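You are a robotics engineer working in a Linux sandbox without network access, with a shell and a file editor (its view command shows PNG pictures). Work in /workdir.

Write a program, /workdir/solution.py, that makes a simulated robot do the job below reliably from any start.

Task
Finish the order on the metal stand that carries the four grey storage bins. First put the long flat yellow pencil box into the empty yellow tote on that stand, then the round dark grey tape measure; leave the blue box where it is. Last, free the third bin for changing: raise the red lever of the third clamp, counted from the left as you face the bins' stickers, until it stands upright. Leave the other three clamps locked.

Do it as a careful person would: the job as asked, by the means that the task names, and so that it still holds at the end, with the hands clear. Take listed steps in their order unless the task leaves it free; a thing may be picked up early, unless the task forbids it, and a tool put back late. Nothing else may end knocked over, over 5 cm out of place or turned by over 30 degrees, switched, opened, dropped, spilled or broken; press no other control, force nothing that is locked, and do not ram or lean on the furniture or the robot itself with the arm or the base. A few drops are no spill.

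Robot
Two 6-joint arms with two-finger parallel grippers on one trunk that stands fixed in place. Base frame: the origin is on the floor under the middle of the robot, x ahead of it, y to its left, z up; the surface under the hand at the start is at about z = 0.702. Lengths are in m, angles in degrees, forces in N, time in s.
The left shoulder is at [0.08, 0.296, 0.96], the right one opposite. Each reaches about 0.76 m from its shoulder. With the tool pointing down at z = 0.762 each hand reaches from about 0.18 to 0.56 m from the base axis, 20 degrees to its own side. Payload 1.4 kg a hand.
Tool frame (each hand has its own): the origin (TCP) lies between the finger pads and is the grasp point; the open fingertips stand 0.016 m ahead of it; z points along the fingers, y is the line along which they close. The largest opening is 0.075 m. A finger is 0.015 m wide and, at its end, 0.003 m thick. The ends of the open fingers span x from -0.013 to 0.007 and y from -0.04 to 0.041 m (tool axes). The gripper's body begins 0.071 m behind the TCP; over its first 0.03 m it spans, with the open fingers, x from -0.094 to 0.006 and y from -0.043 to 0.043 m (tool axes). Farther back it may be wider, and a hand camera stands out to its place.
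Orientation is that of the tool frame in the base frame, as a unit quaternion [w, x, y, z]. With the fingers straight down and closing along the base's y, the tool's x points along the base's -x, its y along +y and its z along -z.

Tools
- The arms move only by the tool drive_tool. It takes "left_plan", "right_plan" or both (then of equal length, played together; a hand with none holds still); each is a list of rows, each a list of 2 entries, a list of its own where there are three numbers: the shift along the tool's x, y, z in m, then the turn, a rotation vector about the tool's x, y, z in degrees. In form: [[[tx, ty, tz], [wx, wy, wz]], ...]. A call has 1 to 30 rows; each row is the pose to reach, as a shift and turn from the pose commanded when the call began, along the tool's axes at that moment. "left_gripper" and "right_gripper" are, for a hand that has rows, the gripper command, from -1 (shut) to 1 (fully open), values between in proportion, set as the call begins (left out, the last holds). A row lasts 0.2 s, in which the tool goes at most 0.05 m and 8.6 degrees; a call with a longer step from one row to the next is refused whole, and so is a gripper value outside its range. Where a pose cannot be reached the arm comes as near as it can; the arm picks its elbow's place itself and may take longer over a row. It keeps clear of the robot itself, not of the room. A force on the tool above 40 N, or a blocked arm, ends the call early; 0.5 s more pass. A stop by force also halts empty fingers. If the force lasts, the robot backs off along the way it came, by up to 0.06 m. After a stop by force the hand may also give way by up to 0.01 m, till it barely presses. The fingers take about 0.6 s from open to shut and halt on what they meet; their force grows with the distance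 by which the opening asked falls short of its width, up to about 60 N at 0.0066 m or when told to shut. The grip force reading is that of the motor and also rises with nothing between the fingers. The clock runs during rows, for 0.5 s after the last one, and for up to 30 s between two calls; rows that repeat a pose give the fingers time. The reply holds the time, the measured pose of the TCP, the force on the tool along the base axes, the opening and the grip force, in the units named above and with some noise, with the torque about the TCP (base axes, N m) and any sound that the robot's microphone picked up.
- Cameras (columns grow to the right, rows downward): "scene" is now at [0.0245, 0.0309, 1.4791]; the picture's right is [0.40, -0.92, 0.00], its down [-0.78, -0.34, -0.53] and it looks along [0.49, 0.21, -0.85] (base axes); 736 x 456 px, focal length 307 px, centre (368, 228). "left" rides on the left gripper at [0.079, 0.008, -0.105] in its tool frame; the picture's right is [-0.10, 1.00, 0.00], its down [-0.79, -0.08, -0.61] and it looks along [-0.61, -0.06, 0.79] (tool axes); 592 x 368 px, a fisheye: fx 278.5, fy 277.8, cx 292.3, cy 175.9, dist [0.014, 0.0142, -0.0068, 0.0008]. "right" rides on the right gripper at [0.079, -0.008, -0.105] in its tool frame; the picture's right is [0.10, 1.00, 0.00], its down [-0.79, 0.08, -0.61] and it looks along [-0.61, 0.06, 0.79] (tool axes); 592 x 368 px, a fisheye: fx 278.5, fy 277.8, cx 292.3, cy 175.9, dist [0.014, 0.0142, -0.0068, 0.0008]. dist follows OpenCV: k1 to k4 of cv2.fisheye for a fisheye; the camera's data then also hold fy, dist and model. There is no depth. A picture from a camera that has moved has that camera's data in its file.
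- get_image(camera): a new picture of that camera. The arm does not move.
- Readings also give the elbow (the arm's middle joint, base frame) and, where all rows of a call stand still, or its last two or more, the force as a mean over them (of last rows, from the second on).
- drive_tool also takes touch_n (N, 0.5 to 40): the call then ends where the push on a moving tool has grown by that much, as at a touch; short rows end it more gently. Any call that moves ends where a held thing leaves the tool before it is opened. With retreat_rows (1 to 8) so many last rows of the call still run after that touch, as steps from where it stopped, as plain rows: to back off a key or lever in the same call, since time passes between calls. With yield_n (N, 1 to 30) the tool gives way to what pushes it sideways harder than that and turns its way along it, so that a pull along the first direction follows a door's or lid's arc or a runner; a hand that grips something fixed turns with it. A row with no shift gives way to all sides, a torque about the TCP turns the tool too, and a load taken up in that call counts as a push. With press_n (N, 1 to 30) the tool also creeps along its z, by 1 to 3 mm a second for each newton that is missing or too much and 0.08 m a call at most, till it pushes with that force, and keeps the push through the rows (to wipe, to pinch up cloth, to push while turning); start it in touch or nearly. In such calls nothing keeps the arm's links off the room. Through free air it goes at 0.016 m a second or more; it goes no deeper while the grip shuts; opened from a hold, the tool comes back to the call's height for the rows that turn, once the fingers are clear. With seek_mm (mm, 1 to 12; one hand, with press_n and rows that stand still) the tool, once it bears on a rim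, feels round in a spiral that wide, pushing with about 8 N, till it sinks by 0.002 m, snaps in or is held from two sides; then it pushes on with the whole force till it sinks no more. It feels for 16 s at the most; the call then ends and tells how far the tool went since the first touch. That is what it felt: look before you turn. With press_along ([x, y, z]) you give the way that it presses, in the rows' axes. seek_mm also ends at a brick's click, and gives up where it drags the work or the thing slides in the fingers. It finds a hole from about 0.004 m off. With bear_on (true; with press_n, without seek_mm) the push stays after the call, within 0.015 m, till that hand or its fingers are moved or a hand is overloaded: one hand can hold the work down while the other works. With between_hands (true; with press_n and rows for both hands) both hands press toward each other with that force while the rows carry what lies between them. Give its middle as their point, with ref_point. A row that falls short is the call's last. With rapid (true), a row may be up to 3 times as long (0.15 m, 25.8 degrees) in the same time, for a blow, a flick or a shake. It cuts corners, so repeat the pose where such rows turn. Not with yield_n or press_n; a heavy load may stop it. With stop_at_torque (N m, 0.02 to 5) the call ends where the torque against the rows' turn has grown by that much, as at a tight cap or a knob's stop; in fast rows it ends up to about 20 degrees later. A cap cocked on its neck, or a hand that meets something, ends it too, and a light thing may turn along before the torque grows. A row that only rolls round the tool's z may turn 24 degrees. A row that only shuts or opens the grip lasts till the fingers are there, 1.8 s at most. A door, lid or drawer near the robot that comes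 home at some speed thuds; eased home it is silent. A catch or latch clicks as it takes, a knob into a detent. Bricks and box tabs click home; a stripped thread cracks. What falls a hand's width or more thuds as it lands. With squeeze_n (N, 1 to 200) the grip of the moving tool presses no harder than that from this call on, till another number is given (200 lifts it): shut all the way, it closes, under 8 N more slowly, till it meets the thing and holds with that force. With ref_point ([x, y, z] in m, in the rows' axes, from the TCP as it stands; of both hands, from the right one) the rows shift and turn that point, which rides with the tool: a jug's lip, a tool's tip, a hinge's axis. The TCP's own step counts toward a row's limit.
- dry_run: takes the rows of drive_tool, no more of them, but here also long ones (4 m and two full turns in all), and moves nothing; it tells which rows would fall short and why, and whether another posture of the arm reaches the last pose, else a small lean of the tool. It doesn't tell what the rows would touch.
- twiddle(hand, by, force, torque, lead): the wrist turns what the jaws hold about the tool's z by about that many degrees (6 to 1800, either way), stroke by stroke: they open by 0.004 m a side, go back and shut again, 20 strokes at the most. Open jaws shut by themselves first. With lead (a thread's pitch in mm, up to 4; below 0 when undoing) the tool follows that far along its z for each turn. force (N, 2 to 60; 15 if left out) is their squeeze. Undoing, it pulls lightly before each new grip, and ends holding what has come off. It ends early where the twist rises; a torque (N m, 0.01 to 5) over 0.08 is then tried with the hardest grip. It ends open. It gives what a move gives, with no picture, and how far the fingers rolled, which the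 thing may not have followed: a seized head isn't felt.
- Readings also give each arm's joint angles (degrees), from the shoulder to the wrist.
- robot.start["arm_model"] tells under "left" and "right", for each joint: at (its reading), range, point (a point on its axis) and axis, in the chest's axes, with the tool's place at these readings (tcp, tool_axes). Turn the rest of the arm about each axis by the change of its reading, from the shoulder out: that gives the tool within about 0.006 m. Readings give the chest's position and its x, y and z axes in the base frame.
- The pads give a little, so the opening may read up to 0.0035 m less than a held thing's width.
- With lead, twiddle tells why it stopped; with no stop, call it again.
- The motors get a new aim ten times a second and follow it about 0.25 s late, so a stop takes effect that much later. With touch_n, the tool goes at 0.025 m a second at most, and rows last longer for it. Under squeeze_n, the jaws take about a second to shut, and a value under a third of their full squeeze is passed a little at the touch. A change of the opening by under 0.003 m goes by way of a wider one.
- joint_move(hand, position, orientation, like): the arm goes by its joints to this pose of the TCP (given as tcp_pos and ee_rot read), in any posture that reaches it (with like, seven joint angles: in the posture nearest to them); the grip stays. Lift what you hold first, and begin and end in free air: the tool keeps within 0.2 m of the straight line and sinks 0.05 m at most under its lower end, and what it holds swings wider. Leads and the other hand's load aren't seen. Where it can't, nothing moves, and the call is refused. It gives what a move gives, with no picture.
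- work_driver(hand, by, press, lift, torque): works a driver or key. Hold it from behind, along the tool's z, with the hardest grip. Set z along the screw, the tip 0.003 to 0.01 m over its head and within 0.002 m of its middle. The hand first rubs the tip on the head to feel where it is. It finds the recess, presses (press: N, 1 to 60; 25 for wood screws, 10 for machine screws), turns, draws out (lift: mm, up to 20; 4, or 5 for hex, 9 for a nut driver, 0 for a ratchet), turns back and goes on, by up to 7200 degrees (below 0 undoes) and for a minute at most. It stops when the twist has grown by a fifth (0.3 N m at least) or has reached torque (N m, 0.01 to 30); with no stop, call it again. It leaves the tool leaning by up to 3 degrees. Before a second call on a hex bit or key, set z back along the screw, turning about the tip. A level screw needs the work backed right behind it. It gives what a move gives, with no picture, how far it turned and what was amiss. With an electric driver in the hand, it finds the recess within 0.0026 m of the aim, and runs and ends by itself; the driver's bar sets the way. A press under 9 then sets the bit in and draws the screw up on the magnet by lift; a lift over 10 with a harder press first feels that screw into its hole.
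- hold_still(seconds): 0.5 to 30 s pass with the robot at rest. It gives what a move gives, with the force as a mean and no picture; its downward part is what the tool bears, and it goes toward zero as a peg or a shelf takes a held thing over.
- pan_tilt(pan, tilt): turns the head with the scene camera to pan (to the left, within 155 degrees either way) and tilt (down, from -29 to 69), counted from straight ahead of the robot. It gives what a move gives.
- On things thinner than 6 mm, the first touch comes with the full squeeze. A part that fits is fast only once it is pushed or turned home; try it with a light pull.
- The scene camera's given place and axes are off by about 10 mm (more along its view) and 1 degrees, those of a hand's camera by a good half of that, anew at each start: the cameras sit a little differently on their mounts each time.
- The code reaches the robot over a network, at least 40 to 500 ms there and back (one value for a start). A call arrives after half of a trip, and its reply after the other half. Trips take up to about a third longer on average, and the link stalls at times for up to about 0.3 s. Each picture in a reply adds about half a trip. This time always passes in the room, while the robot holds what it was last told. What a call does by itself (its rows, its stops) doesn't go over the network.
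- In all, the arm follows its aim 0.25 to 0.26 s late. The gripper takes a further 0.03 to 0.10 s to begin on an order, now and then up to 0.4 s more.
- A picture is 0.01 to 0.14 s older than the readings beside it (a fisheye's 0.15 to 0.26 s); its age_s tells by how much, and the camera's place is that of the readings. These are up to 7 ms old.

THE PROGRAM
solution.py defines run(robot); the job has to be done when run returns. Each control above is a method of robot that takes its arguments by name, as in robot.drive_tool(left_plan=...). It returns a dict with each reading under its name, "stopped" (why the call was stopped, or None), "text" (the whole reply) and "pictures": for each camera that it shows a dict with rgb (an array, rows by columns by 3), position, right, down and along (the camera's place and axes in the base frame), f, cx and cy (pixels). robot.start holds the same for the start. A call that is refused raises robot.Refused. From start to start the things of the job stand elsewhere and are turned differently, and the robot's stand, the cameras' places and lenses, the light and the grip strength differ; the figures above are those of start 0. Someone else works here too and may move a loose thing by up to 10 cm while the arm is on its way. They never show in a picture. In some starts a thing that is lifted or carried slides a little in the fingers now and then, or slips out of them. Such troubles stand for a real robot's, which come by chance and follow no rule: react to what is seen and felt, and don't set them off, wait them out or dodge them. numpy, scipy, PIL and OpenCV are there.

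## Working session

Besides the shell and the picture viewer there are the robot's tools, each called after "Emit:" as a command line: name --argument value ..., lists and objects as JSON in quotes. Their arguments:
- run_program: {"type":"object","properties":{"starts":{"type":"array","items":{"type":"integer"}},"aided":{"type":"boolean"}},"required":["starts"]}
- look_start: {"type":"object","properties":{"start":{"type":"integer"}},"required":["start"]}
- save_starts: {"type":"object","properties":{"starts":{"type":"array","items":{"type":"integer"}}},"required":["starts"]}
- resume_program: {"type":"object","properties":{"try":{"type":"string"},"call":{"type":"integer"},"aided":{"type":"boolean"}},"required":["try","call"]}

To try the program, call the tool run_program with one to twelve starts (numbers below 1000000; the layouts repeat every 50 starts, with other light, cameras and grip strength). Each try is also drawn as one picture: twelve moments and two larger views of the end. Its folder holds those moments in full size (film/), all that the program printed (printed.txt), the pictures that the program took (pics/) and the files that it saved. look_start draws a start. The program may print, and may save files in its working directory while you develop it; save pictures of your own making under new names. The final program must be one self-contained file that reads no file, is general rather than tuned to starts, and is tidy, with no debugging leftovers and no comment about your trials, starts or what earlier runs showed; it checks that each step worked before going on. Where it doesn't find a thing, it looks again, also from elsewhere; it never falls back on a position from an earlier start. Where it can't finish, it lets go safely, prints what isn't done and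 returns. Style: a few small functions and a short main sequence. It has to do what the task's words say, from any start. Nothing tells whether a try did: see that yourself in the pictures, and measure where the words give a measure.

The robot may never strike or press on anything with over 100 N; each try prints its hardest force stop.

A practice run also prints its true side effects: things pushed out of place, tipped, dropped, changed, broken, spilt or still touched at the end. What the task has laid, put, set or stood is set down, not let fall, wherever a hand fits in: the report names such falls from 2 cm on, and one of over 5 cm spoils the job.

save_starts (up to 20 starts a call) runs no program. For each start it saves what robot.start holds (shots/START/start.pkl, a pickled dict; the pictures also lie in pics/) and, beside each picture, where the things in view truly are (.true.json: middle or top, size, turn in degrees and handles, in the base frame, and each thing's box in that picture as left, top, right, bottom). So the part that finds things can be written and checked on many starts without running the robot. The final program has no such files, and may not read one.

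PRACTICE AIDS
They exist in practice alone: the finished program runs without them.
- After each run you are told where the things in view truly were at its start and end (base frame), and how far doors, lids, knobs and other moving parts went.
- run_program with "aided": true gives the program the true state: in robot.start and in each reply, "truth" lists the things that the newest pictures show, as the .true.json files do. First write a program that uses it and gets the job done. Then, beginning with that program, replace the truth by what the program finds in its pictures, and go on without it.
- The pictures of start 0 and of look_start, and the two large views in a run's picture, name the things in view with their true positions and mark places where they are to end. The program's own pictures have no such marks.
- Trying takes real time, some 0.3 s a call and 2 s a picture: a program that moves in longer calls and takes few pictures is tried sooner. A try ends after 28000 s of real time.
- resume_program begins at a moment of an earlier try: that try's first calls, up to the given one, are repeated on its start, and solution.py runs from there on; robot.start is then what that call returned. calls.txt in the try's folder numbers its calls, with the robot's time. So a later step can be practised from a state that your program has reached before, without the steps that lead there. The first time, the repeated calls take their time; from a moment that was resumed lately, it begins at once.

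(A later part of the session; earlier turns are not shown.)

```bash
cd /workdir && cat src/c_vision.py
```

```text
# ---------------------------------------------------------------- vision

class Camera:
    """A picture's camera; mount is the shift and turn by which it sits off its given place."""

    def __init__(self, picture, mount):
        axes = np.stack([picture["right"], picture["down"], picture["along"]], 1)
        self.place = picture["position"] + axes @ mount[:3]
        self.axes = axes @ cv2.Rodrigues(mount[3:])[0]
        self.focal = np.array([picture["f"], picture.get("fy", picture["f"])])
        self.centre = np.array([picture["cx"], picture["cy"]]) - 0.5
        self.bend = np.r_[picture["dist"][::-1], 1] if picture.get("model") == "fisheye" else None

    def pixels(self, points):
        local = (points - self.place) @ self.axes
        if self.bend is None:
            scale = 1 / np.maximum(local[..., 2], 0.01)
        else:
            off = norm(local[..., :2]) + 1e-9
            angle = np.arctan2(off, local[..., 2])
            scale = angle * np.polyval(self.bend, angle ** 2) / off
        return self.centre + self.focal * local[..., :2] * scale[..., None]

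    def scale(self, points):
        """Pixels to the metre at these points."""
        return self.focal[0] / norm(points - self.place)

    def at_height(self, pixels, z):
        flat = (pixels - self.centre) / self.focal
        off = angle = norm(flat)[..., None] + 1e-9
        for _ in range(4):
            angle = np.arctan(off) if self.bend is None else off / np.polyval(self.bend, angle ** 2)
        rays = np.concatenate([flat / off * np.sin(angle), np.cos(angle)], -1) @ self.axes.T
        return self.place + rays * (z - self.place[2]) / np.minimum(rays[..., 2:], -1e-3)


class View(Camera):
    """A camera with its picture, the colour cast taken out, and a mask of what is hidden in it."""

    def __init__(self, picture, mount=np.zeros(6)):
        super().__init__(picture, mount)
        rgb = cv2.GaussianBlur(picture["rgb"].astype(np.float32), (0, 0), 0.7) + 1
        grey = rgb[(rgb.min(-1) > 0.75 * rgb.max(-1)) & (rgb.max(-1) < 245)
                   & (rgb[..., 1] > np.percentile(rgb[..., 1], 75))]
        self.rgb = rgb / (np.median(grey / grey.mean(-1, keepdims=True), 0) if len(grey) > 10000 else 1)
        self.hidden = np.ones(rgb.shape[:2], np.uint8)
        self.hidden[3:-3, 3:-3] = 0

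    def cue(self, name):
        """An image in which the named thing is brighter than its surroundings, by about one."""
        r, g, b = np.moveaxis(self.rgb, -1, 0)
        if name == TAPE:
            light = self.rgb.max(-1) + np.maximum(r - b, 0)
            return -np.log(np.minimum(light, np.percentile(light, 78)) + 5)
        if name == BOX:
            return 5 * np.maximum(np.minimum(r - b, 1.5 * (g - b)), -5) / np.percentile(g, 85)
        colour = {TOTE: np.minimum(r, g) - b, BLUE: b - r, HANDLE: r - g - 2 * np.maximum(g - b, 0)}[name]
        return np.clip(2.2 * colour / (self.rgb.mean(-1) + 15), 0, 1)

    def cover(self, points, margin=1):
        """A mask of the convex shape that these points span."""
        chords = np.linspace(points[:, None], points, 5).reshape(-1, 3)
        hull = cv2.convexHull(np.clip(self.pixels(chords), -2000, 2000).round().astype(np.int32))
        mask = cv2.fillConvexPoly(np.zeros_like(self.hidden), hull, 1)
        return cv2.polylines(mask, [hull], True, 1, 2 * margin - 1)


def sample(image, pixels):
    return map_coordinates(image, [pixels[..., 1], pixels[..., 0]], order=1, mode="nearest")


def contrast(cue, pixels, outward, span=1.5):
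    return sample(cue, pixels - span * outward) - sample(cue, pixels + span * outward)


def corners(thing):
    """Points that span a thing's shape."""
    local = grid((-1, 1), (-1, 1), (-1, 1)) * thing.half
    if thing.name == TAPE:
        arc = np.linspace(0, np.pi, 11)
        arch = np.vstack([np.c_[np.cos(arc), np.sin(arc)], grid((-1, 1), [-0.7]), grid((-0.8, 0.8), [-1])])
        local = np.array([(x, side, z) for x, z in arch for side in (-1, 1)])
        local = local[:, [0, 1, 2] if thing.half[2] > thing.half[1] else [0, 2, 1]] * thing.half
    if thing.name == TOTE:
        local[:, :2] -= np.sign(local[:, :2]) * (TOTE_CORNER + TOTE_TAPER * (local[:, 2:] < 0))
        local = (local[:, None] + TOTE_CORNER * turn("Z", np.arange(16) * np.pi / 8) @ X).reshape(-1, 3)
    return thing.p + local @ thing.R.T


def trace(camera, line, count):
    """Points spread along a line as the camera sees it, and the way across it in the picture."""
    along = np.r_[0, np.cumsum(norm(np.diff(camera.pixels(line), axis=0)))]
    at = (np.arange(count) + 0.5) / count * along[-1]
    points = resample(line, along, at)
    way = camera.pixels(resample(line, along, at + 0.05)) - camera.pixels(points)
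    return points, way[:, ::-1] * (1, -1) / (norm(way)[:, None] + 1e-9)


def outline(camera, thing, count=90):
    """Points along a thing's outline, and the way outward in the picture."""
    points = corners(thing)
    sight = points - camera.place
    axis = (sight / norm(sight)[:, None]).mean(0)
    across = np.cross(axis, camera.axes[:, 0])
    flat = sight @ np.c_[np.cross(across, axis), across] / np.maximum(sight @ axis, 0.01)[:, None]
    ring = cv2.convexHull(flat.astype(np.float32), returnPoints=False).ravel()
    return trace(camera, points[np.r_[ring, ring[0]]], count)


def hub_shows(view, cue, tape):
    """How much lighter than its case the tape measure is where its hub should be."""
    long, wide, high = tape.R.T
    face, up = (high, wide) if tape.tipped else (wide, high)
    angles = np.arange(12)[:, None] * np.pi / 6
    ring = tape.p + tape.half.min() * face * np.sign(face @ (view.place - tape.p))
    ring = ring + 0.022 * (np.cos(angles) * long + np.sin(angles) * up)
    case = sample(cue, view.pixels(tape.p + 0.7 * (corners(tape) - tape.p)))
    return np.percentile(case, 70) - np.percentile(sample(cue, view.pixels(ring)), 70)


def fit(view, cue, guess, doubt, reaches):
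    """Draws a thing's outline onto the edges in the picture.

    doubt is how far the guess may be off (shift in m, then turn in rad) and reaches how many
    pixels to search in each round.
    """
    change, thing = np.zeros(6), guess

    def moved(change):
        shift, spin = (change * doubt).reshape(2, 3)
        return replace(guess, p=guess.p + shift, R=cv2.Rodrigues(spin)[0] @ guess.R)

    def misses(change):
        trial = moved(change)
        return dot(view.pixels(trial.p + local @ trial.R.T) - edges, outward)

    for reach in reaches:
        points, outward = outline(view, thing)
        pixels, local = view.pixels(points), (points - thing.p) @ thing.R
        offsets = np.linspace(-reach, reach, 41)
        probes = pixels[:, None] + offsets[:, None] * outward[:, None]
        steps = contrast(cue, probes, outward[:, None]) * (sample(view.hidden, probes) == 0)
        edges = pixels + offsets[(steps * (1 - 0.5 * (offsets / reach) ** 2)).argmax(1), None] * outward
        weight = np.clip((steps.max(1) - 0.08) / 0.25, 0, 1) * (sample(view.hidden, pixels) == 0)
        for _ in range(3):
            miss = misses(change)
            slope = np.stack([misses(change + step) - miss for step in 1e-3 * np.eye(6)]) / 1e-3
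            pull = slope * weight / (1 + (3 * miss / reach) ** 2) / (2 + reach / 2) ** 2
            change = change - np.linalg.solve(pull @ slope.T + np.eye(6), pull @ miss + change)
        thing = moved(change)
    points, outward = outline(view, thing)
    pixels = view.pixels(points)
    steps = contrast(cue, pixels, outward, max(0.0025 * view.scale(thing.p), 1.5))
    found = np.where(sample(view.hidden, pixels), 0.3, np.tanh(steps / 0.5))
    return replace(thing, share=found.mean() + (0.5 * hub_shows(view, cue, thing) if thing.name == TAPE else 0))


def locate(view, guesses, spread, doubt, cue=None):
    """The thing that shows best within spread metres of any of these guesses, or None."""
    if not guesses:
        return None
    cue = view.cue(guesses[0].name) if cue is None else cue
    shifts = grid(*[np.linspace(-spread, spread, 25)] * 2, (-0.012, 0, 0.012) if doubt is BY_HAND else [0])
    blur = max(spread / 15 * view.scale(guesses[0].p), 0.8)
    slopes = np.array(np.gradient(cv2.GaussianBlur(cue, (0, 0), blur))[::-1])
    slopes *= (view.hidden == 0) / np.sqrt((slopes ** 2).sum(0) + (0.1 / blur) ** 2)
    ranked = []
    for guess in guesses:
        points, outward = outline(view, guess, 60)
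        pixels = view.pixels(points + shifts[:, None])
        rise = sample(slopes[0], pixels) @ outward[:, 0] + sample(slopes[1], pixels) @ outward[:, 1]
        ranked.append((rise.min(), replace(guess, p=guess.p + shifts[rise.argmin()])))
    ranked.sort(key=lambda entry: entry[0])
    fits = [fit(view, cue, guess, doubt, np.geomspace(5 * blur, 2, 5)) for tipped in (False, True)
            for guess in [guess for _, guess in ranked if guess.tipped == tipped][:4]]
    thing = max(fits, key=lambda thing: thing.share - 0.1 * thing.tipped)
    return thing if thing.share > (0.33 if thing.name == TOTE else 0.42) else None


def blobs(view, mask, height, least_area):
    """Where the patches of a mask lie, taken to be at that height; the largest first."""
    _, _, stats, centres = cv2.connectedComponentsWithStats(mask.astype(np.uint8))
    places = view.at_height(centres[1:], height)
    areas = stats[1:, cv2.CC_STAT_AREA] * ((places - view.place) @ view.axes[:, 2] / view.focal[0]) ** 2
    return [places[i] for i in np.argsort(-areas) if areas[i] > least_area]


def calibrate_head(pictures):
    """The head camera's mount and the third pivot, from the outer red handles in several views."""
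    seen = []
    for picture in pictures:
        view = View(picture)
        for place in blobs(view, view.cue(HANDLE) > 0.9, TOP + PIVOT_HEIGHT + OUTER_HANDLES[0, 2], 6e-4):
            ends = view.pixels(place + grid((-0.05, 0.05), (-0.025, 0.025), [0]))
            if place[0] < 0.9 and not sample(view.hidden, ends).any():
                seen.append((picture, view.pixels(place), place - OUTER_HANDLES))
    pairs = [(first[2][0], last[2][1]) for first, last in product(seen, seen)]
    pairs = [pair for pair in pairs if norm(pair[0] - pair[1]) < 0.12]
    if not pairs:
        raise Setback("the row of clamps is not in sight")
    rough = np.median(np.mean(pairs, 1), 0)
    marks = [(picture, pixel, handle) for picture, pixel, pivots in seen
             for handle, pivot in zip(OUTER_HANDLES, pivots) if norm(pivot - rough) < 0.13]

    def misses(x):
        off = [Camera(picture, x[:6]).pixels(rough + np.r_[x[6:8], 0] + turn("Z", x[8]) @ handle) - pixel
               for picture, pixel, handle in marks]
        return np.r_[np.ravel(off), 0.2 * x / (0.01, 0.01, 0.02, 0.02, 0.02, 0.02, 1, 1, 0.01)]

    best = least_squares(misses, np.zeros(9), loss="soft_l1", f_scale=0.4, x_scale=0.01).x
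    return best[:6], rough + np.r_[best[6:8], 0]


def finger_lines(p, R, gap):
    return [p + ((FINGER + gap / 2 * Y) * (1, side, 1))[::side] @ R.T for side in (-1, 1)]


MOUNT_SHIFTS = grid(*[np.arange(-0.0168, 0.017, 0.0012)] * 3)


def finger_match(picture, p, R):
    """How well the open fingers show where they should, for each shift of the hand camera."""
    view, score = View(picture), 0
    for line in finger_lines(p, R, OPEN):
        points, outward = trace(view, line, 30)
        pixels = view.pixels(points - (MOUNT_SHIFTS @ view.axes.T)[:, None])
        score += np.tanh(contrast(view.cue(TAPE), pixels, outward) / 0.5).sum(1)
    return score


def rough_places(view, name, region):
    """Where patches with the named thing's colour lie in this region, if seen steeply enough."""
    cue, half = view.cue(name), HALF_SIZE[name]
    size = int(view.focal[0] * 0.02 / (view.place[2] - TOP)) | 1
    if name in (BOX, TAPE):
        cue = cv2.morphologyEx(cue, cv2.MORPH_TOPHAT, np.ones((5 * size, 5 * size)))
    mask = region & (view.hidden == 0) & (cue > (0.3 if name == BOX else 0.5))
    if name == TAPE:
        mask = cv2.morphologyEx(mask, cv2.MORPH_OPEN, np.ones((size - 2, size - 2)))
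    mask = cv2.morphologyEx(mask, cv2.MORPH_CLOSE, np.ones((size, size)))
    places = blobs(view, mask, TOP + half[2], 0.5 * half[0] * half[1])
    return [place for place in places if norm(place - view.place) < 1.7 * (view.place[2] - TOP)]


def ways_to_lie(name, places, yaw=0.0):
    """Guesses at these places: upright or tipped on its side, and turned any way from this yaw."""
    long, wide, high = HALF_SIZE[name]
    ways = [((long, wide, high), twist) for twist in range(-90, 90, 9)]
    if name in (BOX, TAPE):
        ways += [((long, high, wide), twist * (2 if name == TAPE else 1)) for twist in range(-90, 90, 9)]
    return [Thing(name, np.r_[place[:2], TOP + half[2]], turn("Z", yaw + np.radians(twist)), np.array(half))
            for place, (half, twist) in product(places, ways)]


def find_things(view, pivot, names):
    """Those of the named things that show on the stand's top."""
    region = view.cover(pivot + grid((0.01 - PIVOT_TO_EDGE, 0), (-0.65, 0.8), (-PIVOT_HEIGHT, 0.02)))
    for clamp in pivot + np.outer(range(-1, 3), CLAMP_PITCH * Y):
        region &= 1 - view.cover(clamp + grid((-0.045, 0.1), (-0.022, 0.022), (-PIVOT_HEIGHT, 0.02)))
    things = {}
    for name in names:
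        places = rough_places(view, name, region)[:1 if name == TOTE else 3]
        thing = locate(view, ways_to_lie(name, places), 0.6 * max(HALF_SIZE[name]) + 0.01, ON_STAND)
        if thing:
            things[name] = thing
            region &= 1 - view.cover(corners(thing), 2)
        if thing and name == TOTE:
            view.hidden |= view.cover(corners(thing), 3)
    return things


def find_in_tote(view, scene, names):
    """Those of the named things that a view from above shows on the tote's floor."""
    places = scene.tote.p + grid((-0.035, 0.035), (-0.08, 0, 0.08), [0]) @ scene.tote.R.T
    cues = {BOX: 2 * np.log(view.rgb[..., 0] + 5), TAPE: view.cue(TAPE)}
    things = [locate(view, ways_to_lie(name, places), 0.05, BY_HAND, cues[name]) for name in names]
    return {thing.name: thing for thing in things if thing and scene.in_tote(thing.p)}
```

```bash
cd /workdir && cat src/d_arm.py
```

```text
# ---------------------------------------------------------------- motion

class Arm:
    """One arm: its readings, the posture last commanded (aim), and its moves."""

    def __init__(self, robot, hand):
        self.robot, self.hand = robot, hand
        self.load = None  # the held thing, in the tool frame
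        self.note(robot.start)
        self.aim = self.q
        self.mount_score = finger_match(robot.start["pictures"][hand], self.p, self.R)

    def note(self, reply):
        self.p = np.array(reply[f"{self.hand}_tcp_pos"])
        self.R = Rotation.from_quat(np.roll(reply[f"{self.hand}_ee_rot"], -1)).as_matrix()
        self.q = inverse(self.hand, self.p, self.R)
        self.elbow = np.array(reply[f"{self.hand}_elbow"])
        self.gap = reply[f"{self.hand}_finger_gap"]

    def call(self, control, **arguments):
        try:
            reply = control(**arguments)
        except self.robot.Refused as refusal:
            raise Setback(refusal) from None
        self.note(reply)
        return reply

    def play(self, postures, **options):
        """Plays one row for each posture; a stop, or the loss of the load, is a setback."""
        (p0, R0, _), (p, R, _) = forward(self.hand, self.aim), forward(self.hand, postures)
        rows = np.stack([(p - p0) @ R0, Rotation.from_matrix(R0.T @ R).as_rotvec(degrees=True)], 1)
        reply = self.call(self.robot.drive_tool, **{f"{self.hand}_plan": rows.tolist()}, **options)
        cut_short = reply["stopped"] or "out of reach" in reply["text"]
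        self.aim = self.q if cut_short else postures[-1]
        if self.load and (self.gap < self.load.half.min() or "left the tool" in reply["text"]):
            name, self.load = self.load.name, None
            raise Setback(f"the {name} slipped out of the fingers")
        if cut_short:
            raise Setback(reply["stopped"] or f"the {self.hand} arm fell short")

    def drive(self, path, pace=0.035):
        """Follows a joint path with a soft start and end, at up to pace metres a row."""
        path = densify(np.vstack([self.aim, path]))
        p, R, _ = forward(self.hand, path)
        swept = Rotation.from_matrix(np.swapaxes(R[:-1], 1, 2) @ R[1:]).magnitude()
        along = np.r_[0, np.cumsum(np.maximum(norm(np.diff(p, axis=0)) / pace, swept / 0.13) + 1e-6)]
        count = int(along[-1]) + 3 if along[-1] > 1 else 1
        speed = np.minimum(np.minimum(np.arange(count) + 1, np.arange(count, 0, -1)), 3)
        stops = resample(path, along, np.cumsum(speed) / speed.sum() * along[-1])
        for part in np.array_split(stops, (count + 29) // 30):
            self.play(part)

    def balls(self):
        loads = [self.load, replace(self.load, p=self.load.p + SLIDE * Z)] if self.load else []
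        return np.vstack([hand_balls(self.gap), *map(thing_balls, loads)])

    def travel(self, goal, scene):
        self.drive(route(self.hand, self.aim, goal, self.balls(), scene))

    def settle(self, goal, within=0.0015):
        """Moves to the goal and makes up for the lag of the soft joints; gives what is left of it."""
        target = forward(self.hand, goal)[0]
        for _ in range(4):
            if norm(self.p - target) < within and np.abs(goal - self.q)[4:].max() < 0.02:
                break
            self.drive(limited(goal + np.clip(self.aim - self.q, -0.03, 0.03)), 0.015)
        return self.p - target

    def shift(self, by):
        self.drive(shifted(self.hand, self.aim, np.linspace(0.25, 1, 4)[:, None] * by), 0.015)

    def rise(self, by):
        self.drive(climb(self.hand, self.aim, self.p[2] + by), 0.02)

    def jaws(self, gap):
        self.play(self.aim[None], squeeze_n=SQUEEZE, **{f"{self.hand}_gripper": min(2 * gap / OPEN - 1, 1)})

    def lag(self):
        """How far the tool stands above its aim."""
        return self.p[2] - forward(self.hand, self.aim)[0][2]

    def lay_down(self):
        """Goes down in small steps until something bears the load, lets go and lifts clear."""
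        free = self.lag()
        for _ in range(10):
            self.shift(-0.007 * Z)
            if self.lag() - free > 0.01:
                break
        else:
            raise Setback("nothing bears the load")
        self.shift(0.005 * Z)
        gap, self.load = release_gap(self.load), None
        self.jaws(gap)
        self.rise(0.07)

    def heave(self):
        """Pushes upward a little harder each time, until what holds the tool down gives way."""
        start, height = self.aim, self.p[2]
        heights = forward(self.hand, start + NUDGES)[0][:, 2]
        give = (heights[1:] - heights[0]) / NUDGE / STIFFNESS
        for newtons in range(2, 22, 2):
            self.drive(limited(start + newtons * give), 0.02)
            if self.p[2] > height + 0.02:
                return
        raise Setback("the lever does not give way")

    def park(self, scene):
        rest = resting_posture(self.hand, loaded=bool(self.load))
        if np.abs(self.aim - rest).max() > 0.1:
            self.travel(rest, scene)
            self.anchor()

    def anchor(self):
        """Commands the aim outright, since rows only count from a pose that a stop leaves unknown."""
        p, R, _ = forward(self.hand, self.aim)
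        orientation = np.roll(Rotation.from_matrix(R).as_quat(), 1)
        self.call(self.robot.joint_move, hand=self.hand, position=p.tolist(), orientation=orientation.tolist())

    def hide(self, view):
        """Masks the arm and its load in a view of the head's camera."""
        upper = np.linspace(arm_base(self.hand), self.elbow, 7)
        for centre, radius in [*zip(*body(self.hand, self.q, self.balls())), *product(upper, [0.05])]:
            view.hidden |= view.cover(centre + (radius + 0.012) * BALL)

    def view(self):
        """A picture of the hand's camera, the gripper masked; open fingers show how the camera sits."""
        picture = self.robot.get_image(camera=self.hand)["pictures"][self.hand]
        if self.gap > OPEN - 0.002:
            self.mount_score += finger_match(picture, self.p, self.R)
        view = View(picture, np.r_[MOUNT_SHIFTS[self.mount_score.argmax()], 0, 0, 0])
        palm = self.p + grid((-0.09, 0.007), (-0.062, 0.062), (-0.09, -0.06)) @ self.R.T
        for part in (palm, *finger_lines(self.p, self.R, self.gap)):
            view.hidden |= view.cover(part, 4)
        return view

    def look_at(self, place, scene):
        self.travel(lookout(self.hand, np.r_[place[:2], TOP]), scene)
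        view = self.view()
        self.park(scene)
        return view
```

```bash
cd /workdir && cat src/e_job.py
```

```text
# ---------------------------------------------------------------- the job

class Job:
    """The robot, its arms, and what has been seen so far."""

    def __init__(self, robot):
        self.robot = robot
        self.arms = {hand: Arm(robot, hand) for hand in ("right", "left")}
        self.scene = Scene()
        self.head_mount = np.zeros(6)
        self.close_ups = {}  # things that a hand camera saw lying otherwise than the head did

    def head_picture(self, pan, tilt):
        self.robot.pan_tilt(pan=pan, tilt=tilt)
        return self.robot.get_image(camera="scene")["pictures"]["scene"]

    def head_view(self, pan=5):
        view = View(self.head_picture(pan, 52), self.head_mount)
        for arm in self.arms.values():
            arm.hide(view)
        return view


def attempt(step, *arguments, tries=3):
    """Repeats a step until it tells that it is done."""
    for _ in range(tries):
        try:
            if step(*arguments):
                return True
        except Setback as trouble:
            print(f"Setback: {trouble}")
    return False


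def get_bearings(job):
    """Swings the arms out of sight, looks round and finds the row of clamps."""
    for arm in job.arms.values():
        arm.drive(climb(arm.hand, arm.aim, CRUISE) + [resting_posture(arm.hand)])
        arm.anchor()
    turns = ((100, 50), (55, 62), (10, 33), (5, 52), (-45, 62), (-95, 52))
    job.head_mount, job.scene.pivot = calibrate_head([job.head_picture(*way) for way in turns])
    return True


def park_arms(job):
    for arm in job.arms.values():
        arm.park(job.scene)
    return True


def sightings(job, names):
    """What ever more views show: the head's first, then the hands' into the tote and past it."""
    scene = job.scene
    for pan in (5, -30):
        yield find_things(job.head_view(pan), scene.pivot, names)
    if not scene.tote:
        raise Setback("the tote is not in sight")
    free = [arm for arm in job.arms.values() if not arm.load]
    yield find_in_tote(free[-1].look_at(scene.tote.p, scene), scene, {BOX, TAPE} & set(names))
    for arm in free:
        view = arm.look_at(scene.tote.p + 0.05 * X + 0.2 * SIDE[arm.hand] * Y, scene)
        yield find_things(view, scene.pivot, names)


def tote_stays(job):
    """Whether the tote still stands where it was seen."""
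    known = job.scene.tote
    tote = locate(job.head_view(), ways_to_lie(TOTE, [known.p], known.yaw), 0.11, ON_STAND)
    return bool(tote) and norm(corners(tote) - corners(known)).max() < 0.025


def certainty(thing):
    """From 0 for a thing not seen to 1 for one that there is no mistaking."""
    return 0 if not thing else 1 if thing.name in (TOTE, BLUE) else min(thing.share / 0.6, 1)


def as_seen_close(thing, close_up):
    """The thing, but turned as a hand's camera has just seen it at the same place."""
    if not close_up or norm(close_up.p - thing.p) > 0.05:
        return thing
    return replace(close_up, p=np.r_[thing.p[:2], TOP + close_up.half[2]], R=turn("Z", close_up.yaw))


def survey(job):
    """Finds the tote and the loose things afresh; those packed in it only if it has moved."""
    park_arms(job)
    scene = job.scene
    found = {name: thing for name, thing in scene.items.items() if scene.in_tote(thing.p)}
    if found and not tote_stays(job):
        found = {}
    known = [*found, *(arm.load.name for arm in job.arms.values() if arm.load)]
    names = [name for name in (TOTE, BLUE, BOX, TAPE) if name not in known]
    for things in sightings(job, names):
        found |= {name: max(found.get(name), thing, key=certainty) for name, thing in things.items()}
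        scene.tote = found.get(TOTE, scene.tote)
        if all(certainty(found.get(name)) == 1 for name in names):
            break
    scene.items = {name: as_seen_close(thing, job.close_ups.pop(name, None))
                   for name, thing in found.items() if name != TOTE}


def pick(job, arm, move):
    """Goes down over the thing, sighting it twice on the way, then grips and lifts it."""
    thing, (p, R) = move.thing, move.pose(move.origin)
    to_top = (thing.p[2] + thing.half[2] + tips_below(R, OPEN) - p[2]) * Z

    def posture(seen, lift):
        return reach(arm.hand, seen.p + seen.R @ thing.R.T @ (p - thing.p) + lift,
                     turn("Z", seen.yaw - thing.yaw) @ R)

    arm.jaws(OPEN)
    arm.travel(posture(thing, to_top + 0.04 * Z), job.scene)
    seen = locate(arm.view(), ways_to_lie(thing.name, [thing.p], thing.yaw), 0.045, BY_HAND)
    if seen and (seen.tipped != thing.tipped or np.cos(seen.yaw - thing.yaw) < 0.95):
        job.close_ups[thing.name], seen = seen, None
    if seen:
        arm.settle(posture(seen, to_top + 0.014 * Z), 0.003)
        seen = locate(arm.view(), [seen], 0.015, BY_HAND)
    if not seen:
        raise Setback(f"the {thing.name} does not lie as it was seen")
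    arm.settle(posture(seen, to_top + 0.005 * Z))
    if arm.settle(posture(seen, 0), 0.004)[2] > 0.01:
        raise Setback(f"the fingers did not get round the {thing.name}")
    arm.jaws(0)
    if abs(arm.gap - 2 * thing.half[1]) > 0.01:
        raise Setback(f"no good grip on the {thing.name}")
    arm.load = replace(job.scene.items.pop(thing.name), p=-move.grip_p[0] @ move.grip_R[0], R=move.grip_R[0].T)
    arm.rise(0.06)


def set_down(job, arm, move, spot):
    """Takes the load to a spot, with an eye on the tote, lowers it until it bears and lets go."""
    thing, (p, R) = move.thing, move.pose(spot)
    for height in [CRUISE, p[2] + 0.06][not job.scene.in_tote(spot):]:
        if not tote_stays(job):
            raise Setback("the tote is not where it was seen")
        arm.travel(reach(arm.hand, np.r_[p[:2], height], R), job.scene)
    if norm(arm.settle(reach(arm.hand, p + 0.025 * Z, R), 0.003)) > 0.022:
        raise Setback(f"something is in the way of the {thing.name}")
    arm.lay_down()
    laid = replace(thing, p=spot[:3] + thing.half[2] * Z, R=turn("Z", spot[3]))
    job.scene.items[thing.name] = locate(arm.view(), [laid], 0.04, BY_HAND) or laid


def give_up(job, arm, move):
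    """Ends a carry that went wrong: the hand lifts clear and puts any load back on the stand."""
    if not arm.load:
        arm.jaws(max(arm.gap, release_gap(move.thing)))
    arm.rise(CRUISE - arm.p[2] if job.scene.in_tote(arm.p) else 0.06)
    if arm.load:
        survey(job)
        set_down(job, arm, move, resting_spot(move, job.scene))
    return True


def let_go(arm):
    """The last resort: lowers any load on the spot until it bears."""
    if arm.load:
        arm.shift((TOP + 0.06 - arm.p[2]) * Z)
        arm.lay_down()
    return True


def carry(job, move):
    """One pick and set-down; after a setback the hand ends empty."""
    arm = job.arms[move.hand]
    try:
        pick(job, arm, move)
        set_down(job, arm, move, move.goal)
    except Setback:
        job.scene.mishaps.append(inverse(arm.hand, *move.pose(move.goal if arm.load else move.origin)))
        if not attempt(give_up, job, arm, move):
            attempt(let_go, arm)
        raise


def pack(job, name, later=None):
    """Brings the named thing one carry nearer to the tote; true once it lies in there."""
    survey(job)
    if name not in job.scene.items:
        raise Setback(f"the {name} is nowhere to be seen")
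    if job.scene.in_tote(job.scene.items[name].p):
        return True
    carry(job, plan_move(name, job.scene, later))
    return False


def sight_handle(arm, pivot):
    """The third clamp's handle as the hand's camera shows it, and the angle it is raised by."""
    guesses = [handle_at(pivot, angle) for angle in np.radians(range(0, 101, 20))]
    handle = locate(arm.view(), guesses, 0.03, BY_HAND)
    if not handle:
        return None, 0.0
    return handle, np.arctan2(handle.p[2] - pivot[2], pivot[0] - handle.p[0]) - LEVER_REST


def raise_lever(job):
    """Lifts the third clamp's handle on the shut fingertips; true if it then stands upright."""
    survey(job)
    pivot = job.scene.pivot
    strokes = {hand: plan_stroke(hand, job.scene) for hand in job.arms}
    arm = job.arms[min(strokes, key=lambda hand: strokes[hand][1])]
    path = strokes[arm.hand][0]
    if path is None:
        raise Setback("no hand gets at the third lever")
    arm.jaws(0)
    arm.travel(climb(arm.hand, path[0], TOP + 0.12)[-1], job.scene)
    handle, angle = sight_handle(arm, pivot)
    if angle > UPRIGHT:
        return True
    if handle and angle < 0.4:
        path = shifted(arm.hand, path, handle.p - handle_at(pivot).p)
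    arm.settle(path[0])
    arm.drive(path[1:3], 0.01)
    arm.heave()
    arm.drive(path[norm(forward(arm.hand, path)[0] - arm.p).argmin():], 0.01)
    arm.shift(np.array([-0.05, 0.02 * SIDE[arm.hand], 0.01]))
    return sight_handle(arm, pivot)[1] > UPRIGHT


def run(robot):
    job = Job(robot)
    steps = [("find the stand's clamps", lambda: attempt(get_bearings, job)),
             (f"put the {BOX} into the tote", lambda: attempt(pack, job, BOX, TAPE, tries=20)),
             (f"put the {TAPE} into the tote", lambda: attempt(pack, job, TAPE, tries=20)),
             ("raise the third clamp's lever", lambda: attempt(raise_lever, job))]
    while steps and steps[0][1]():
        del steps[0]
    if job.scene.tote:
        attempt(park_arms, job)
    print("Not done: " + "; ".join(what for what, _ in steps) if steps else "The job is done.")
```

```bash
cd /workdir && grep -H intote runs/017*/out.txt; grep -v "anchor\|settle" runs/017_start26/out.txt | cut -c1-220 | head -120
```

```text
runs/017_start20/out.txt:   39   intote: []
runs/017_start20/out.txt:  160   intote: ['pencil box']
runs/017_start26/out.txt:   46   intote: []
runs/017_start26/out.txt:  327   intote: ['pencil box']
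runs/017_start27/out.txt:   40   intote: []
runs/017_start27/out.txt:  217   intote: ['pencil box']
runs/017_start28/out.txt:   42   intote: []
runs/017_start28/out.txt:  134   intote: ['pencil box']
runs/017_start29/out.txt:   39   intote: []
runs/017_start29/out.txt:  208   intote: ['pencil box']
runs/017_start52/out.txt:   39   intote: []
runs/017_start52/out.txt:  217   intote: ['pencil box']
runs/017_start57/out.txt:   42   intote: []
runs/017_start57/out.txt:  170   intote: ['pencil box']
runs/017_start60/out.txt:   37   intote: []
runs/017_start60/out.txt:  165   intote: ['pencil box']
runs/017_start62/out.txt:   41   intote: []
runs/017_start62/out.txt:  226   intote: ['pencil box']
runs/017_start69/out.txt:   43   intote: []
runs/017_start69/out.txt:  165   intote: ['pencil box']
   46   #7 l penc 0.37 NONE
   46   #7 l tape 0.23 NONE
   46   intote: []
   53 MOVE tape measure right cost 0.2 shift 0.0 lean 0 bank 0 from [ 0.463 -0.154] to [ 0.44  -0.323  0.702]  3s
   63   #9 r tape 0.73 d[ 10.   7. -16.] -1 true [0.466, -0.153, 0.735] -64.0 1
   68   #10 r tape 0.74 d[ 2.  8. -5.] -1 true [0.466, -0.153, 0.735] -64.0 1
   78   gap 0.0323 z 0.735 lag [2. 0. 5.]
   81      load [-7. -3. -4.] tilt 5
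  100   #12 r tape 0.98 d[ 5. -2.  2.] 1 true [0.435, -0.322, 0.735] 100.0 1
  109 MOVE pencil box right cost 6.2 shift 0.0 lean 21 bank 0 from [ 0.607 -0.225] to [ 0.46  -0.135  0.702]  2s
  118   #14 r penc 0.76 d[22.  2.  5.] -0 true [0.608, -0.222, 0.714] 156.0 0
  122   #15 r penc 0.75 d[31.  6. 11.] -1 true [0.608, -0.222, 0.714] 156.0 0
  125    ! ['stopped in row 1 (right hand): the force on the tool passed its limit at 40 N (the readings are from after the stop); the commanded pose is now the measured one']
  128 Setback: stopped in row 1 (right hand): the force on the tool passed its limit at 40 N (the readings are from after the stop); the commanded pose is now the measured one
  136 MOVE pencil box right cost 6.5 shift 0.0 lean 28 bank 0 from [ 0.606 -0.225] to [ 0.48  -0.11   0.702]  2s
  146   #17 r penc 0.73 d[16.  2. 10.] -0 true [0.607, -0.223, 0.714] 156.0 0
  149   #18 r penc 0.71 d[12.  5.  6.] -1 true [0.607, -0.223, 0.714] 156.0 0
  160   gap 0.0588 z 0.729 lag [ 2. -0. 12.]
  163      load [13. -7.  6.] tilt 3
  182   #20 r penc 0.70 d[ 5. 16.  1.] 0 true [0.48, -0.124, 0.714] -81.0 0
  191 MOVE pencil box left cost 3.1 shift 0.0 lean 28 bank 5 from [ 0.481 -0.127] to [0.606 0.115 0.707] TOTE 2s
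  204   #22 l penc 0.71 d[-6. -8. -2.] 2 true [0.48, -0.124, 0.714] -81.0 0
  211   #23 l penc 0.73 d[-5. -6. -0.] 2 true [0.48, -0.124, 0.714] -81.0 0
  219   gap 0.0604 z 0.726 lag [-1. -6.  9.]
  223      load [9. 2. 4.] tilt 2
  226    ! ['stopped in row 9 (left hand): the held thing left the tool; the commanded pose is now the measured one']
  229 Setback: the pencil box slipped out of the fingers
  240 MOVE pencil box left cost 3.5 shift 0.0 lean 35 bank 0 from [ 0.489 -0.131] to [0.606 0.115 0.707] TOTE 2s
  254   #26 l penc 0.67 d[-6. -1. -0.] 2 true [0.488, -0.128, 0.714] -74.0 0
  259   #27 l penc 0.72 d[-5. -7. -0.] 1 true [0.488, -0.128, 0.714] -74.0 0
  267   gap 0.0589 z 0.723 lag [ 2. -2. 16.]
  270      load [ 8.  3. -1.] tilt 2
  276      load [ 6. -1. -3.] tilt 10
  292   #30 l penc 0.66 d[-2. -3. -2.] 1 true [0.599, 0.121, 0.718] -43.0 0
  327   #35 l penc 0.82 d[-3.  2. -6.] 2 true [0.599, 0.121, 0.718] -43.0 0
  327   #35 l tape 0.29 NONE
  327   intote: ['pencil box']
  336 MOVE tape measure right cost 5.1 shift 0.0 lean 14 bank 0 from [ 0.433 -0.323] to [ 0.44  -0.11   0.702]  1s
  345   #38 r tape 0.74 d[ 7. -2.  0.] 2 true [0.435, -0.322, 0.735] 100.0 1
  349   #39 r tape 0.96 d[ 6. -5.  5.] 3 true [0.435, -0.322, 0.735] 100.0 1
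  357   gap 0.0325 z 0.743 lag [0. 4. 2.]
  360      load [-6. -1.  5.] tilt 5
  375   #41 r tape 0.91 d[ 8. 13.  4.] -1 true [0.443, -0.119, 0.735] 20.0 1
  385 MOVE tape measure left cost 1.4 shift 0.0 lean -28 bank 0 from [ 0.441 -0.119] to [0.573 0.244 0.707] TOTE 1s
  398   #44 l tape 0.85 d[ 1.  4. -0.] 3 true [0.443, -0.119, 0.735] 20.0 1
  402   #45 l tape 0.81 d[ 1.  5. -1.] 3 true [0.443, -0.119, 0.735] 20.0 1
  408   gap 0.032 z 0.731 lag [-2. -0. -2.]
  412      load [ 3.  5. -8.] tilt 4
  418      load [  2.   3. -15.] tilt 18
  435   #48 l tape 0.76 d[-1.  7. -2.] 2 true [0.58, 0.243, 0.739] 76.0 1
  456   gap 0.0 z 1.045 lag [ 0. -0. -2.]
  462   #53 r red  0.91 at [ 0.669 -0.118  0.766] -1 up 0.14
  462   HANDLE [-9.  5.  4.] 11 true -0.0
  474   heave [-94.   5.  20.] [-93.   5.  25.] [-92.   5.  31.] [-72.  12.  80.]
  480   #54 r red  0.81 at [ 0.765 -0.121  0.835] 4 up 0.96
  480   HANDLE [ 3.  2. 25.] 85 true 99.1
  488 The job is done.
```

```bash
cd /workdir && sed -n '/109 MOVE/,/163 /p' runs/017_start26/out.txt | cut -c1-250; cat dev/spy.py; grep -h "NONE" runs/017*/out.txt; ls runs/017_start26 runs/017_start26/pics | head -100
```

```text
  109 MOVE pencil box right cost 6.2 shift 0.0 lean 21 bank 0 from [ 0.607 -0.225] to [ 0.46  -0.135  0.702]  2s
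  118   #14 r penc 0.76 d[22.  2.  5.] -0 true [0.608, -0.222, 0.714] 156.0 0
  122      settle pick -2/-1
  122   #15 r penc 0.75 d[31.  6. 11.] -1 true [0.608, -0.222, 0.714] 156.0 0
  125    ! ['stopped in row 1 (right hand): the force on the tool passed its limit at 40 N (the readings are from after the stop); the commanded pose is now the measured one']
  125      settle pick -2/-0
  128 Setback: stopped in row 1 (right hand): the force on the tool passed its limit at 40 N (the readings are from after the stop); the commanded pose is now the measured one
  135      anchor [ 0. -2. -4.] [-1.  0. -3.]
  136 MOVE pencil box right cost 6.5 shift 0.0 lean 28 bank 0 from [ 0.606 -0.225] to [ 0.48  -0.11   0.702]  2s
  146   #17 r penc 0.73 d[16.  2. 10.] -0 true [0.607, -0.223, 0.714] 156.0 0
  149      settle pick 1/-1
  149   #18 r penc 0.71 d[12.  5.  6.] -1 true [0.607, -0.223, 0.714] 156.0 0
  154      settle pick -0/-4 -1/-4 -1/-5 -1/-1
  158      settle pick 4/18 -1/3
  160   gap 0.0588 z 0.729 lag [ 2. -0. 12.]
  163      load [13. -7.  6.] tilt 3


import pickle,time,traceback,builtins
OUT=[]; LOG=[]; ST={'T':{},'last':None,'tag':''}
def print(*a):
    OUT.append('%5.0f '%ST['last']['time_s']+' '.join(map(str,a)))
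    if str(a[0]).startswith(('Setback','Not done','The job')): builtins.print(*a)
np.set_printoptions(precision=3,suppress=True,linewidth=170)
TN={BOX:BOX,TAPE:TAPE,BLUE:'stationery box',TOTE:'spare tote'}
class Spy:
    def __init__(s,r): s.r=r; s.start=r.start; s.Refused=r.Refused; ST['last']=r.start; s.see(r.start)
    def see(s,rep):
        for t in rep.get('truth',[]): ST['T'][t['name']]=t
    def __getattr__(s,n):
        def f(**k):
            rep=getattr(s.r,n)(**k); s.see(rep)
            if 'left_tcp_pos' in rep: ST['last']=rep
            ex=[l for l in rep['text'].split('\n') if not l.startswith(('left_','right_','chest','head','time_s','taken')) and 'joints allow' not in l and not l.startswith('stops so far')]
            if ex and n in('drive_tool','joint_move'): print('   !',ex)
            if n=='drive_tool':
                h=[a for a in k if a.endswith('plan')][0][:-5]; F=np.array(rep[h+'_ft_force'])
                if norm(F)>22: print('   force',F,[x.name for x in traceback.extract_stack()][-6:-2])
            if n=='get_image':
                tag='/'.join(x.name for x in traceback.extract_stack() if x.name in('get_bearings','survey','tote_stays','extra','pick','set_down','raise_lever','look_at','look_in_tote','calibrate','lever_is_up'))
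                LOG.append(dict(tag=tag+' '+ST['tag'],cam=k['camera'],pic=rep['pictures'][k['camera']],T=dict(ST['T']),last={a:b for a,b in ST['last'].items() if a not in('pictures','truth')}))
            return rep
        return f
_locate=locate
_fit=fit
def fit(view,*a):
    t=_fit(view,*a); view.share=max(view.share,t.share); return t
def locate(view,guesses,*a):
    view.share=0; t=_locate(view,guesses,*a)
    if guesses:
        n=guesses[0].name; tr=ST['T'].get(TN.get(n)); o=f'  #{len(LOG)-1} {LOG[-1]["cam"][0]} {n[:4]} {view.share:.2f}'; odd=t is None
        if t is not None and tr:
            d=(t.p-tr['centre'])*1000; dy=(np.degrees(t.yaw)-tr['yaw']+90)%180-90; odd=norm(d)>9 or abs(dy)>7
            o+=f' d{d.round()} {dy:.0f}'+'*'*int(t.tipped)+f' true {tr["centre"]} {tr["yaw"]} {tr["tilt"]}'
        elif t is not None: o+=f' at {t.p} {np.degrees(t.yaw):.0f} up {-t.R[2,0]:.2f}'+'*'*int(t.tipped)
        if odd or view.bend is not None: print(o+(' NONE' if t is None else ''))
    return t
_plan=plan_move
def plan_move(*a):
    t0=time.process_time(); m=_plan(*a); ST['tag']=m.thing.name
    print('MOVE',m.thing.name,m.hand,'cost %.1f'%m.cost,'shift',m.grip_p[0,0],'lean %.0f bank %.0f'%(np.degrees(np.arcsin(m.grip_R[0,0,2])),np.degrees(m.origin[4])),'from',m.origin[:2],'to',m.goal[:3],'TOTE' if a[1].in_tote(m.goal) else '','%.0fs'%(time.process_time()-t0)); return m
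_jaws=Arm.jaws
def jaws(s,g):
    _jaws(s,g)
    if g==0: print('  gap',s.gap,'z %.3f'%s.p[2],'lag',((s.p-forward(s.hand,s.aim)[0])*1000).round())
Arm.jaws=jaws
_settle=Arm.settle
def settle(s,goal,*a):
    tr=[]; _d=s.drive; t=forward(s.hand,goal)[0]
    def d(*x): _d(*x); e=(s.p-t)*1000; tr.append('%.0f/%.0f'%(e@np.cross(Z,np.cross(s.R[:,1],Z)),e[2]))
    s.drive=d
    try: return _settle(s,goal,*a)
    finally: del s.drive; print('     settle',traceback.extract_stack()[-2].name,*tr)
Arm.settle=settle
_heave=Arm.heave
def heave(s):
    tr=[]; _d=s.drive; pv=np.array(ST['T']['third clamp lever']['pivot'])
    def d(*x): tr.append(((s.p+FINGERTIP*s.R[:,2]-pv)*1000).round()); _d(*x)
    s.drive=d
    try: return _heave(s)
    finally: del s.drive; print('  heave',*tr,((s.p+FINGERTIP*s.R[:,2]-pv)*1000).round())
Arm.heave=heave
_anchor=Arm.anchor
def anchor(s):
    t=forward(s.hand,s.aim)[0]; a=s.p-t; _anchor(s); print('     anchor',(a*1000).round(),((s.p-t)*1000).round())
Arm.anchor=anchor
_sh=sight_handle
def sight_handle(arm,pivot):
    h,a=_sh(arm,pivot); print('  HANDLE',h and ((h.p-handle_at(pivot,a).p)*1000).round(),'%.0f'%np.degrees(a),'true',ST['T']['third clamp lever']['now']); return h,a
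_ts=tote_stays
def tote_stays(job):
    r=_ts(job)
    for a in job.arms.values():
        if a.load:
            tr=ST['T'][TN[a.load.name]]; print('     load',((tr['centre']-a.p)@a.R*1000-a.load.p*1000).round(),'tilt',tr['tilt'])
    return r
_run=run
def run(real):
    try: _run(Spy(real))
    finally: open('out.txt','w').write('\n'.join(OUT)+'\n'); pickle.dump(LOG,open('log.pkl','wb'))
   39   #7 l penc 0.39 NONE
   39   #7 l tape 0.22 NONE
  160   #23 l tape 0.33 NONE
   46   #7 l penc 0.37 NONE
   46   #7 l tape 0.23 NONE
  327   #35 l tape 0.29 NONE
   40   #7 l penc 0.37 NONE
   40   #7 l tape 0.20 NONE
  217   #28 l tape 0.25 NONE
   42   #7 l penc 0.41 NONE
   42   #7 l tape 0.09 NONE
  134   #18 l tape 0.33 NONE
   39   #7 l penc 0.34 NONE
   39   #7 l tape 0.24 NONE
  208   #26 l tape 0.33 NONE
   39   #7 l penc 0.39 NONE
   39   #7 l tape 0.26 NONE
  217   #28 l tape 0.25 NONE
   42   #7 l penc 0.37 NONE
   42   #7 l tape 0.17 NONE
  170   #23 l tape 0.36 NONE
   37   #7 l penc 0.34 NONE
   37   #7 l tape 0.21 NONE
  165   #23 l tape 0.27 NONE
  223   #30 l tape 0.37 NONE
   41   #7 l penc 0.33 NONE
   41   #7 l tape 0.23 NONE
  226   #28 l tape 0.39 NONE
   43   #7 l penc 0.40 NONE
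   43   #7 l tape 0.16 NONE
  165   #21 l tape 0.31 NONE
runs/017_start26:
calls.txt
film
film.png
log.pkl
out.txt
pics
printed.txt
solution.py

runs/017_start26/pics:
000_left.json
000_left.png
000_right.json
000_right.png
000_scene.json
000_scene.png
008_scene.json
008_scene.png
010_scene.json
010_scene.png
012_scene.json
012_scene.png
014_scene.json
014_scene.png
016_scene.json
016_scene.png
018_scene.json
018_scene.png
020_scene.json
020_scene.png
023_left.json
023_left.png
029_scene.json
029_scene.png
033_right.json
033_right.png
036_right.json
036_right.png
048_scene.json
048_scene.png
063_right.json
063_right.png
068_scene.json
068_scene.png
072_right.json
072_right.png
074_right.json
074_right.png
084_scene.json
084_scene.png
088_right.json
088_right.png
090_right.json
090_right.png
102_scene.json
102_scene.png
115_right.json
115_right.png
120_scene.json
120_scene.png
125_left.json
125_left.png
130_left.json
130_left.png
140_scene.json
140_scene.png
149_scene.json
149_scene.png
154_left.json
154_left.png
158_left.json
158_left.png
168_scene.json
168_scene.png
171_scene.json
171_scene.png
183_left.json
183_left.png
188_scene.json
188_scene.png
190_scene.json
190_scene.png
192_scene.json
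192_scene.png
194_scene.json
194_scene.png
196_left.json
196_left.png
201_scene.json
201_scene.png
203_scene.json
203_scene.png
206_right.json
206_right.png
209_right.json
209_right.png
217_scene.json
217_scene.png
227_right.json
```

```bash
cd /workdir && grep -h -B2 "intote: \['" runs/017*/out.txt | grep "penc " ; sed -n '68,82p' runs/017_start26/calls.txt | cut -c1-260; cat dev/load.py; python3 -c "
import cv2,numpy as np
d='runs/017_start26/pics/'
a=[cv2.imread(d+n+'_right.png') for n in ('072','074','088','090')]
cv2.imwrite('/tmp/v.png',np.vstack([np.hstack(a[:2]),np.hstack(a[2:])]))"
```

```text
  160   #23 l penc 0.90 d[ 7.  4. -7.] -3 true [0.601, 0.302, 0.718] -172.0 0
  327   #35 l penc 0.82 d[-3.  2. -6.] 2 true [0.599, 0.121, 0.718] -43.0 0
  217   #28 l penc 0.91 d[ 17. -20.   2.] 1 true [0.511, 0.188, 0.718] 105.0 0
  134   #18 l penc 0.79 d[ -2. -18.  -1.] 3 true [0.491, 0.057, 0.718] -25.0 0
  208   #26 l penc 0.89 d[-15.   5. -13.] 0 true [0.487, 0.191, 0.718] 139.0 0
  217   #28 l penc 0.86 d[ 1. -6. -3.] 2 true [0.535, 0.09, 0.718] -40.0 0
  170   #23 l penc 0.88 d[-16. -14.  -6.] 2 true [0.472, 0.242, 0.718] -109.0 0
  165   #23 l penc 0.92 d[ 7. -3. -7.] -0 true [0.533, 0.097, 0.718] -101.0 0
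  226   #28 l penc 0.87 d[-4.  8. -5.] 1 true [0.547, 0.223, 0.718] 57.0 0
  165   #21 l penc 0.86 d[ 24. -12.   9.] 2 true [0.594, 0.178, 0.718] 168.0 0
68 136.7 s get_image
69 140.3 s drive_tool
70 145.9 s drive_tool
71 146.3 s get_image
72 149.2 s drive_tool
73 149.6 s get_image
74 151.2 s drive_tool
75 152.2 s drive_tool
76 153.2 s drive_tool
77 154.3 s drive_tool
78 155.9 s drive_tool
79 157.5 s drive_tool
80 159.8 s drive_tool
81 161.8 s drive_tool
82 163.1 s pan_tilt
import json,pickle,sys,time,glob
for f in sorted(glob.glob('/workdir/src/[a-e]_*.py')): exec(compile(open(f).read(),f,'exec'))
np.set_printoptions(precision=3,suppress=True,linewidth=170)
NAMES={'pencil box':BOX,'tape measure':TAPE,'stationery box':BLUE,'spare tote':TOTE}
def scene_of(L):
    T={t['name']:t for t in L}
    piv=np.array(T['third clamp lever']['pivot']) if 'third clamp lever' in T else np.array(T['fourth clamp lever']['pivot'])+[0,.484,0] if 'fourth clamp lever' in T else None
    it={v:Thing(v,np.array(T[k]['centre']),turn('Z',np.radians(T[k]['yaw'])),np.array(HALF_SIZE[v])) for k,v in NAMES.items() if k in T}
    return Scene(piv,it.pop(TOTE,None),it)
def true_scene(s):
    return scene_of([t for c in ['scene','left','right'] for t in json.load(open(f'/workdir/shots/{s}/pics/000_{c}.true.json'))['things']])
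def rpose(rep,h):
    return np.array(rep[h+'_tcp_pos']),Rotation.from_quat(np.roll(rep[h+'_ee_rot'],-1)).as_matrix()
def start(s): return pickle.load(open(f'/workdir/shots/{s}/start.pkl','rb'))
def logs(pat): 
    for f in sorted(glob.glob(f'/workdir/runs/{pat}/log.pkl')):
        L=pickle.load(open(f,'rb')); m,pv=calibrate_head([e['pic'] for e in L[:6]])
        for e in L: e['run']=f.split('/')[-2]; e['mount']=m; e['pivot']=pv; yield e
def sheet(ims,cols,out='/workdir/dev/z.png'):
    ims=list(ims)
    while len(ims)%cols: ims.append(ims[0]*0)
    cv2.imwrite(out,np.vstack([np.hstack(ims[i:i+cols]) for i in range(0,len(ims),cols)]))
def bgr(v,g=1): return np.ascontiguousarray(np.clip((v.rgb[...,::-1]/255)**g*255,0,255).astype(np.uint8))

def arm_of(l,h):
    a=Arm.__new__(Arm); a.hand=h; a.load=None; a.note(l); return a
```

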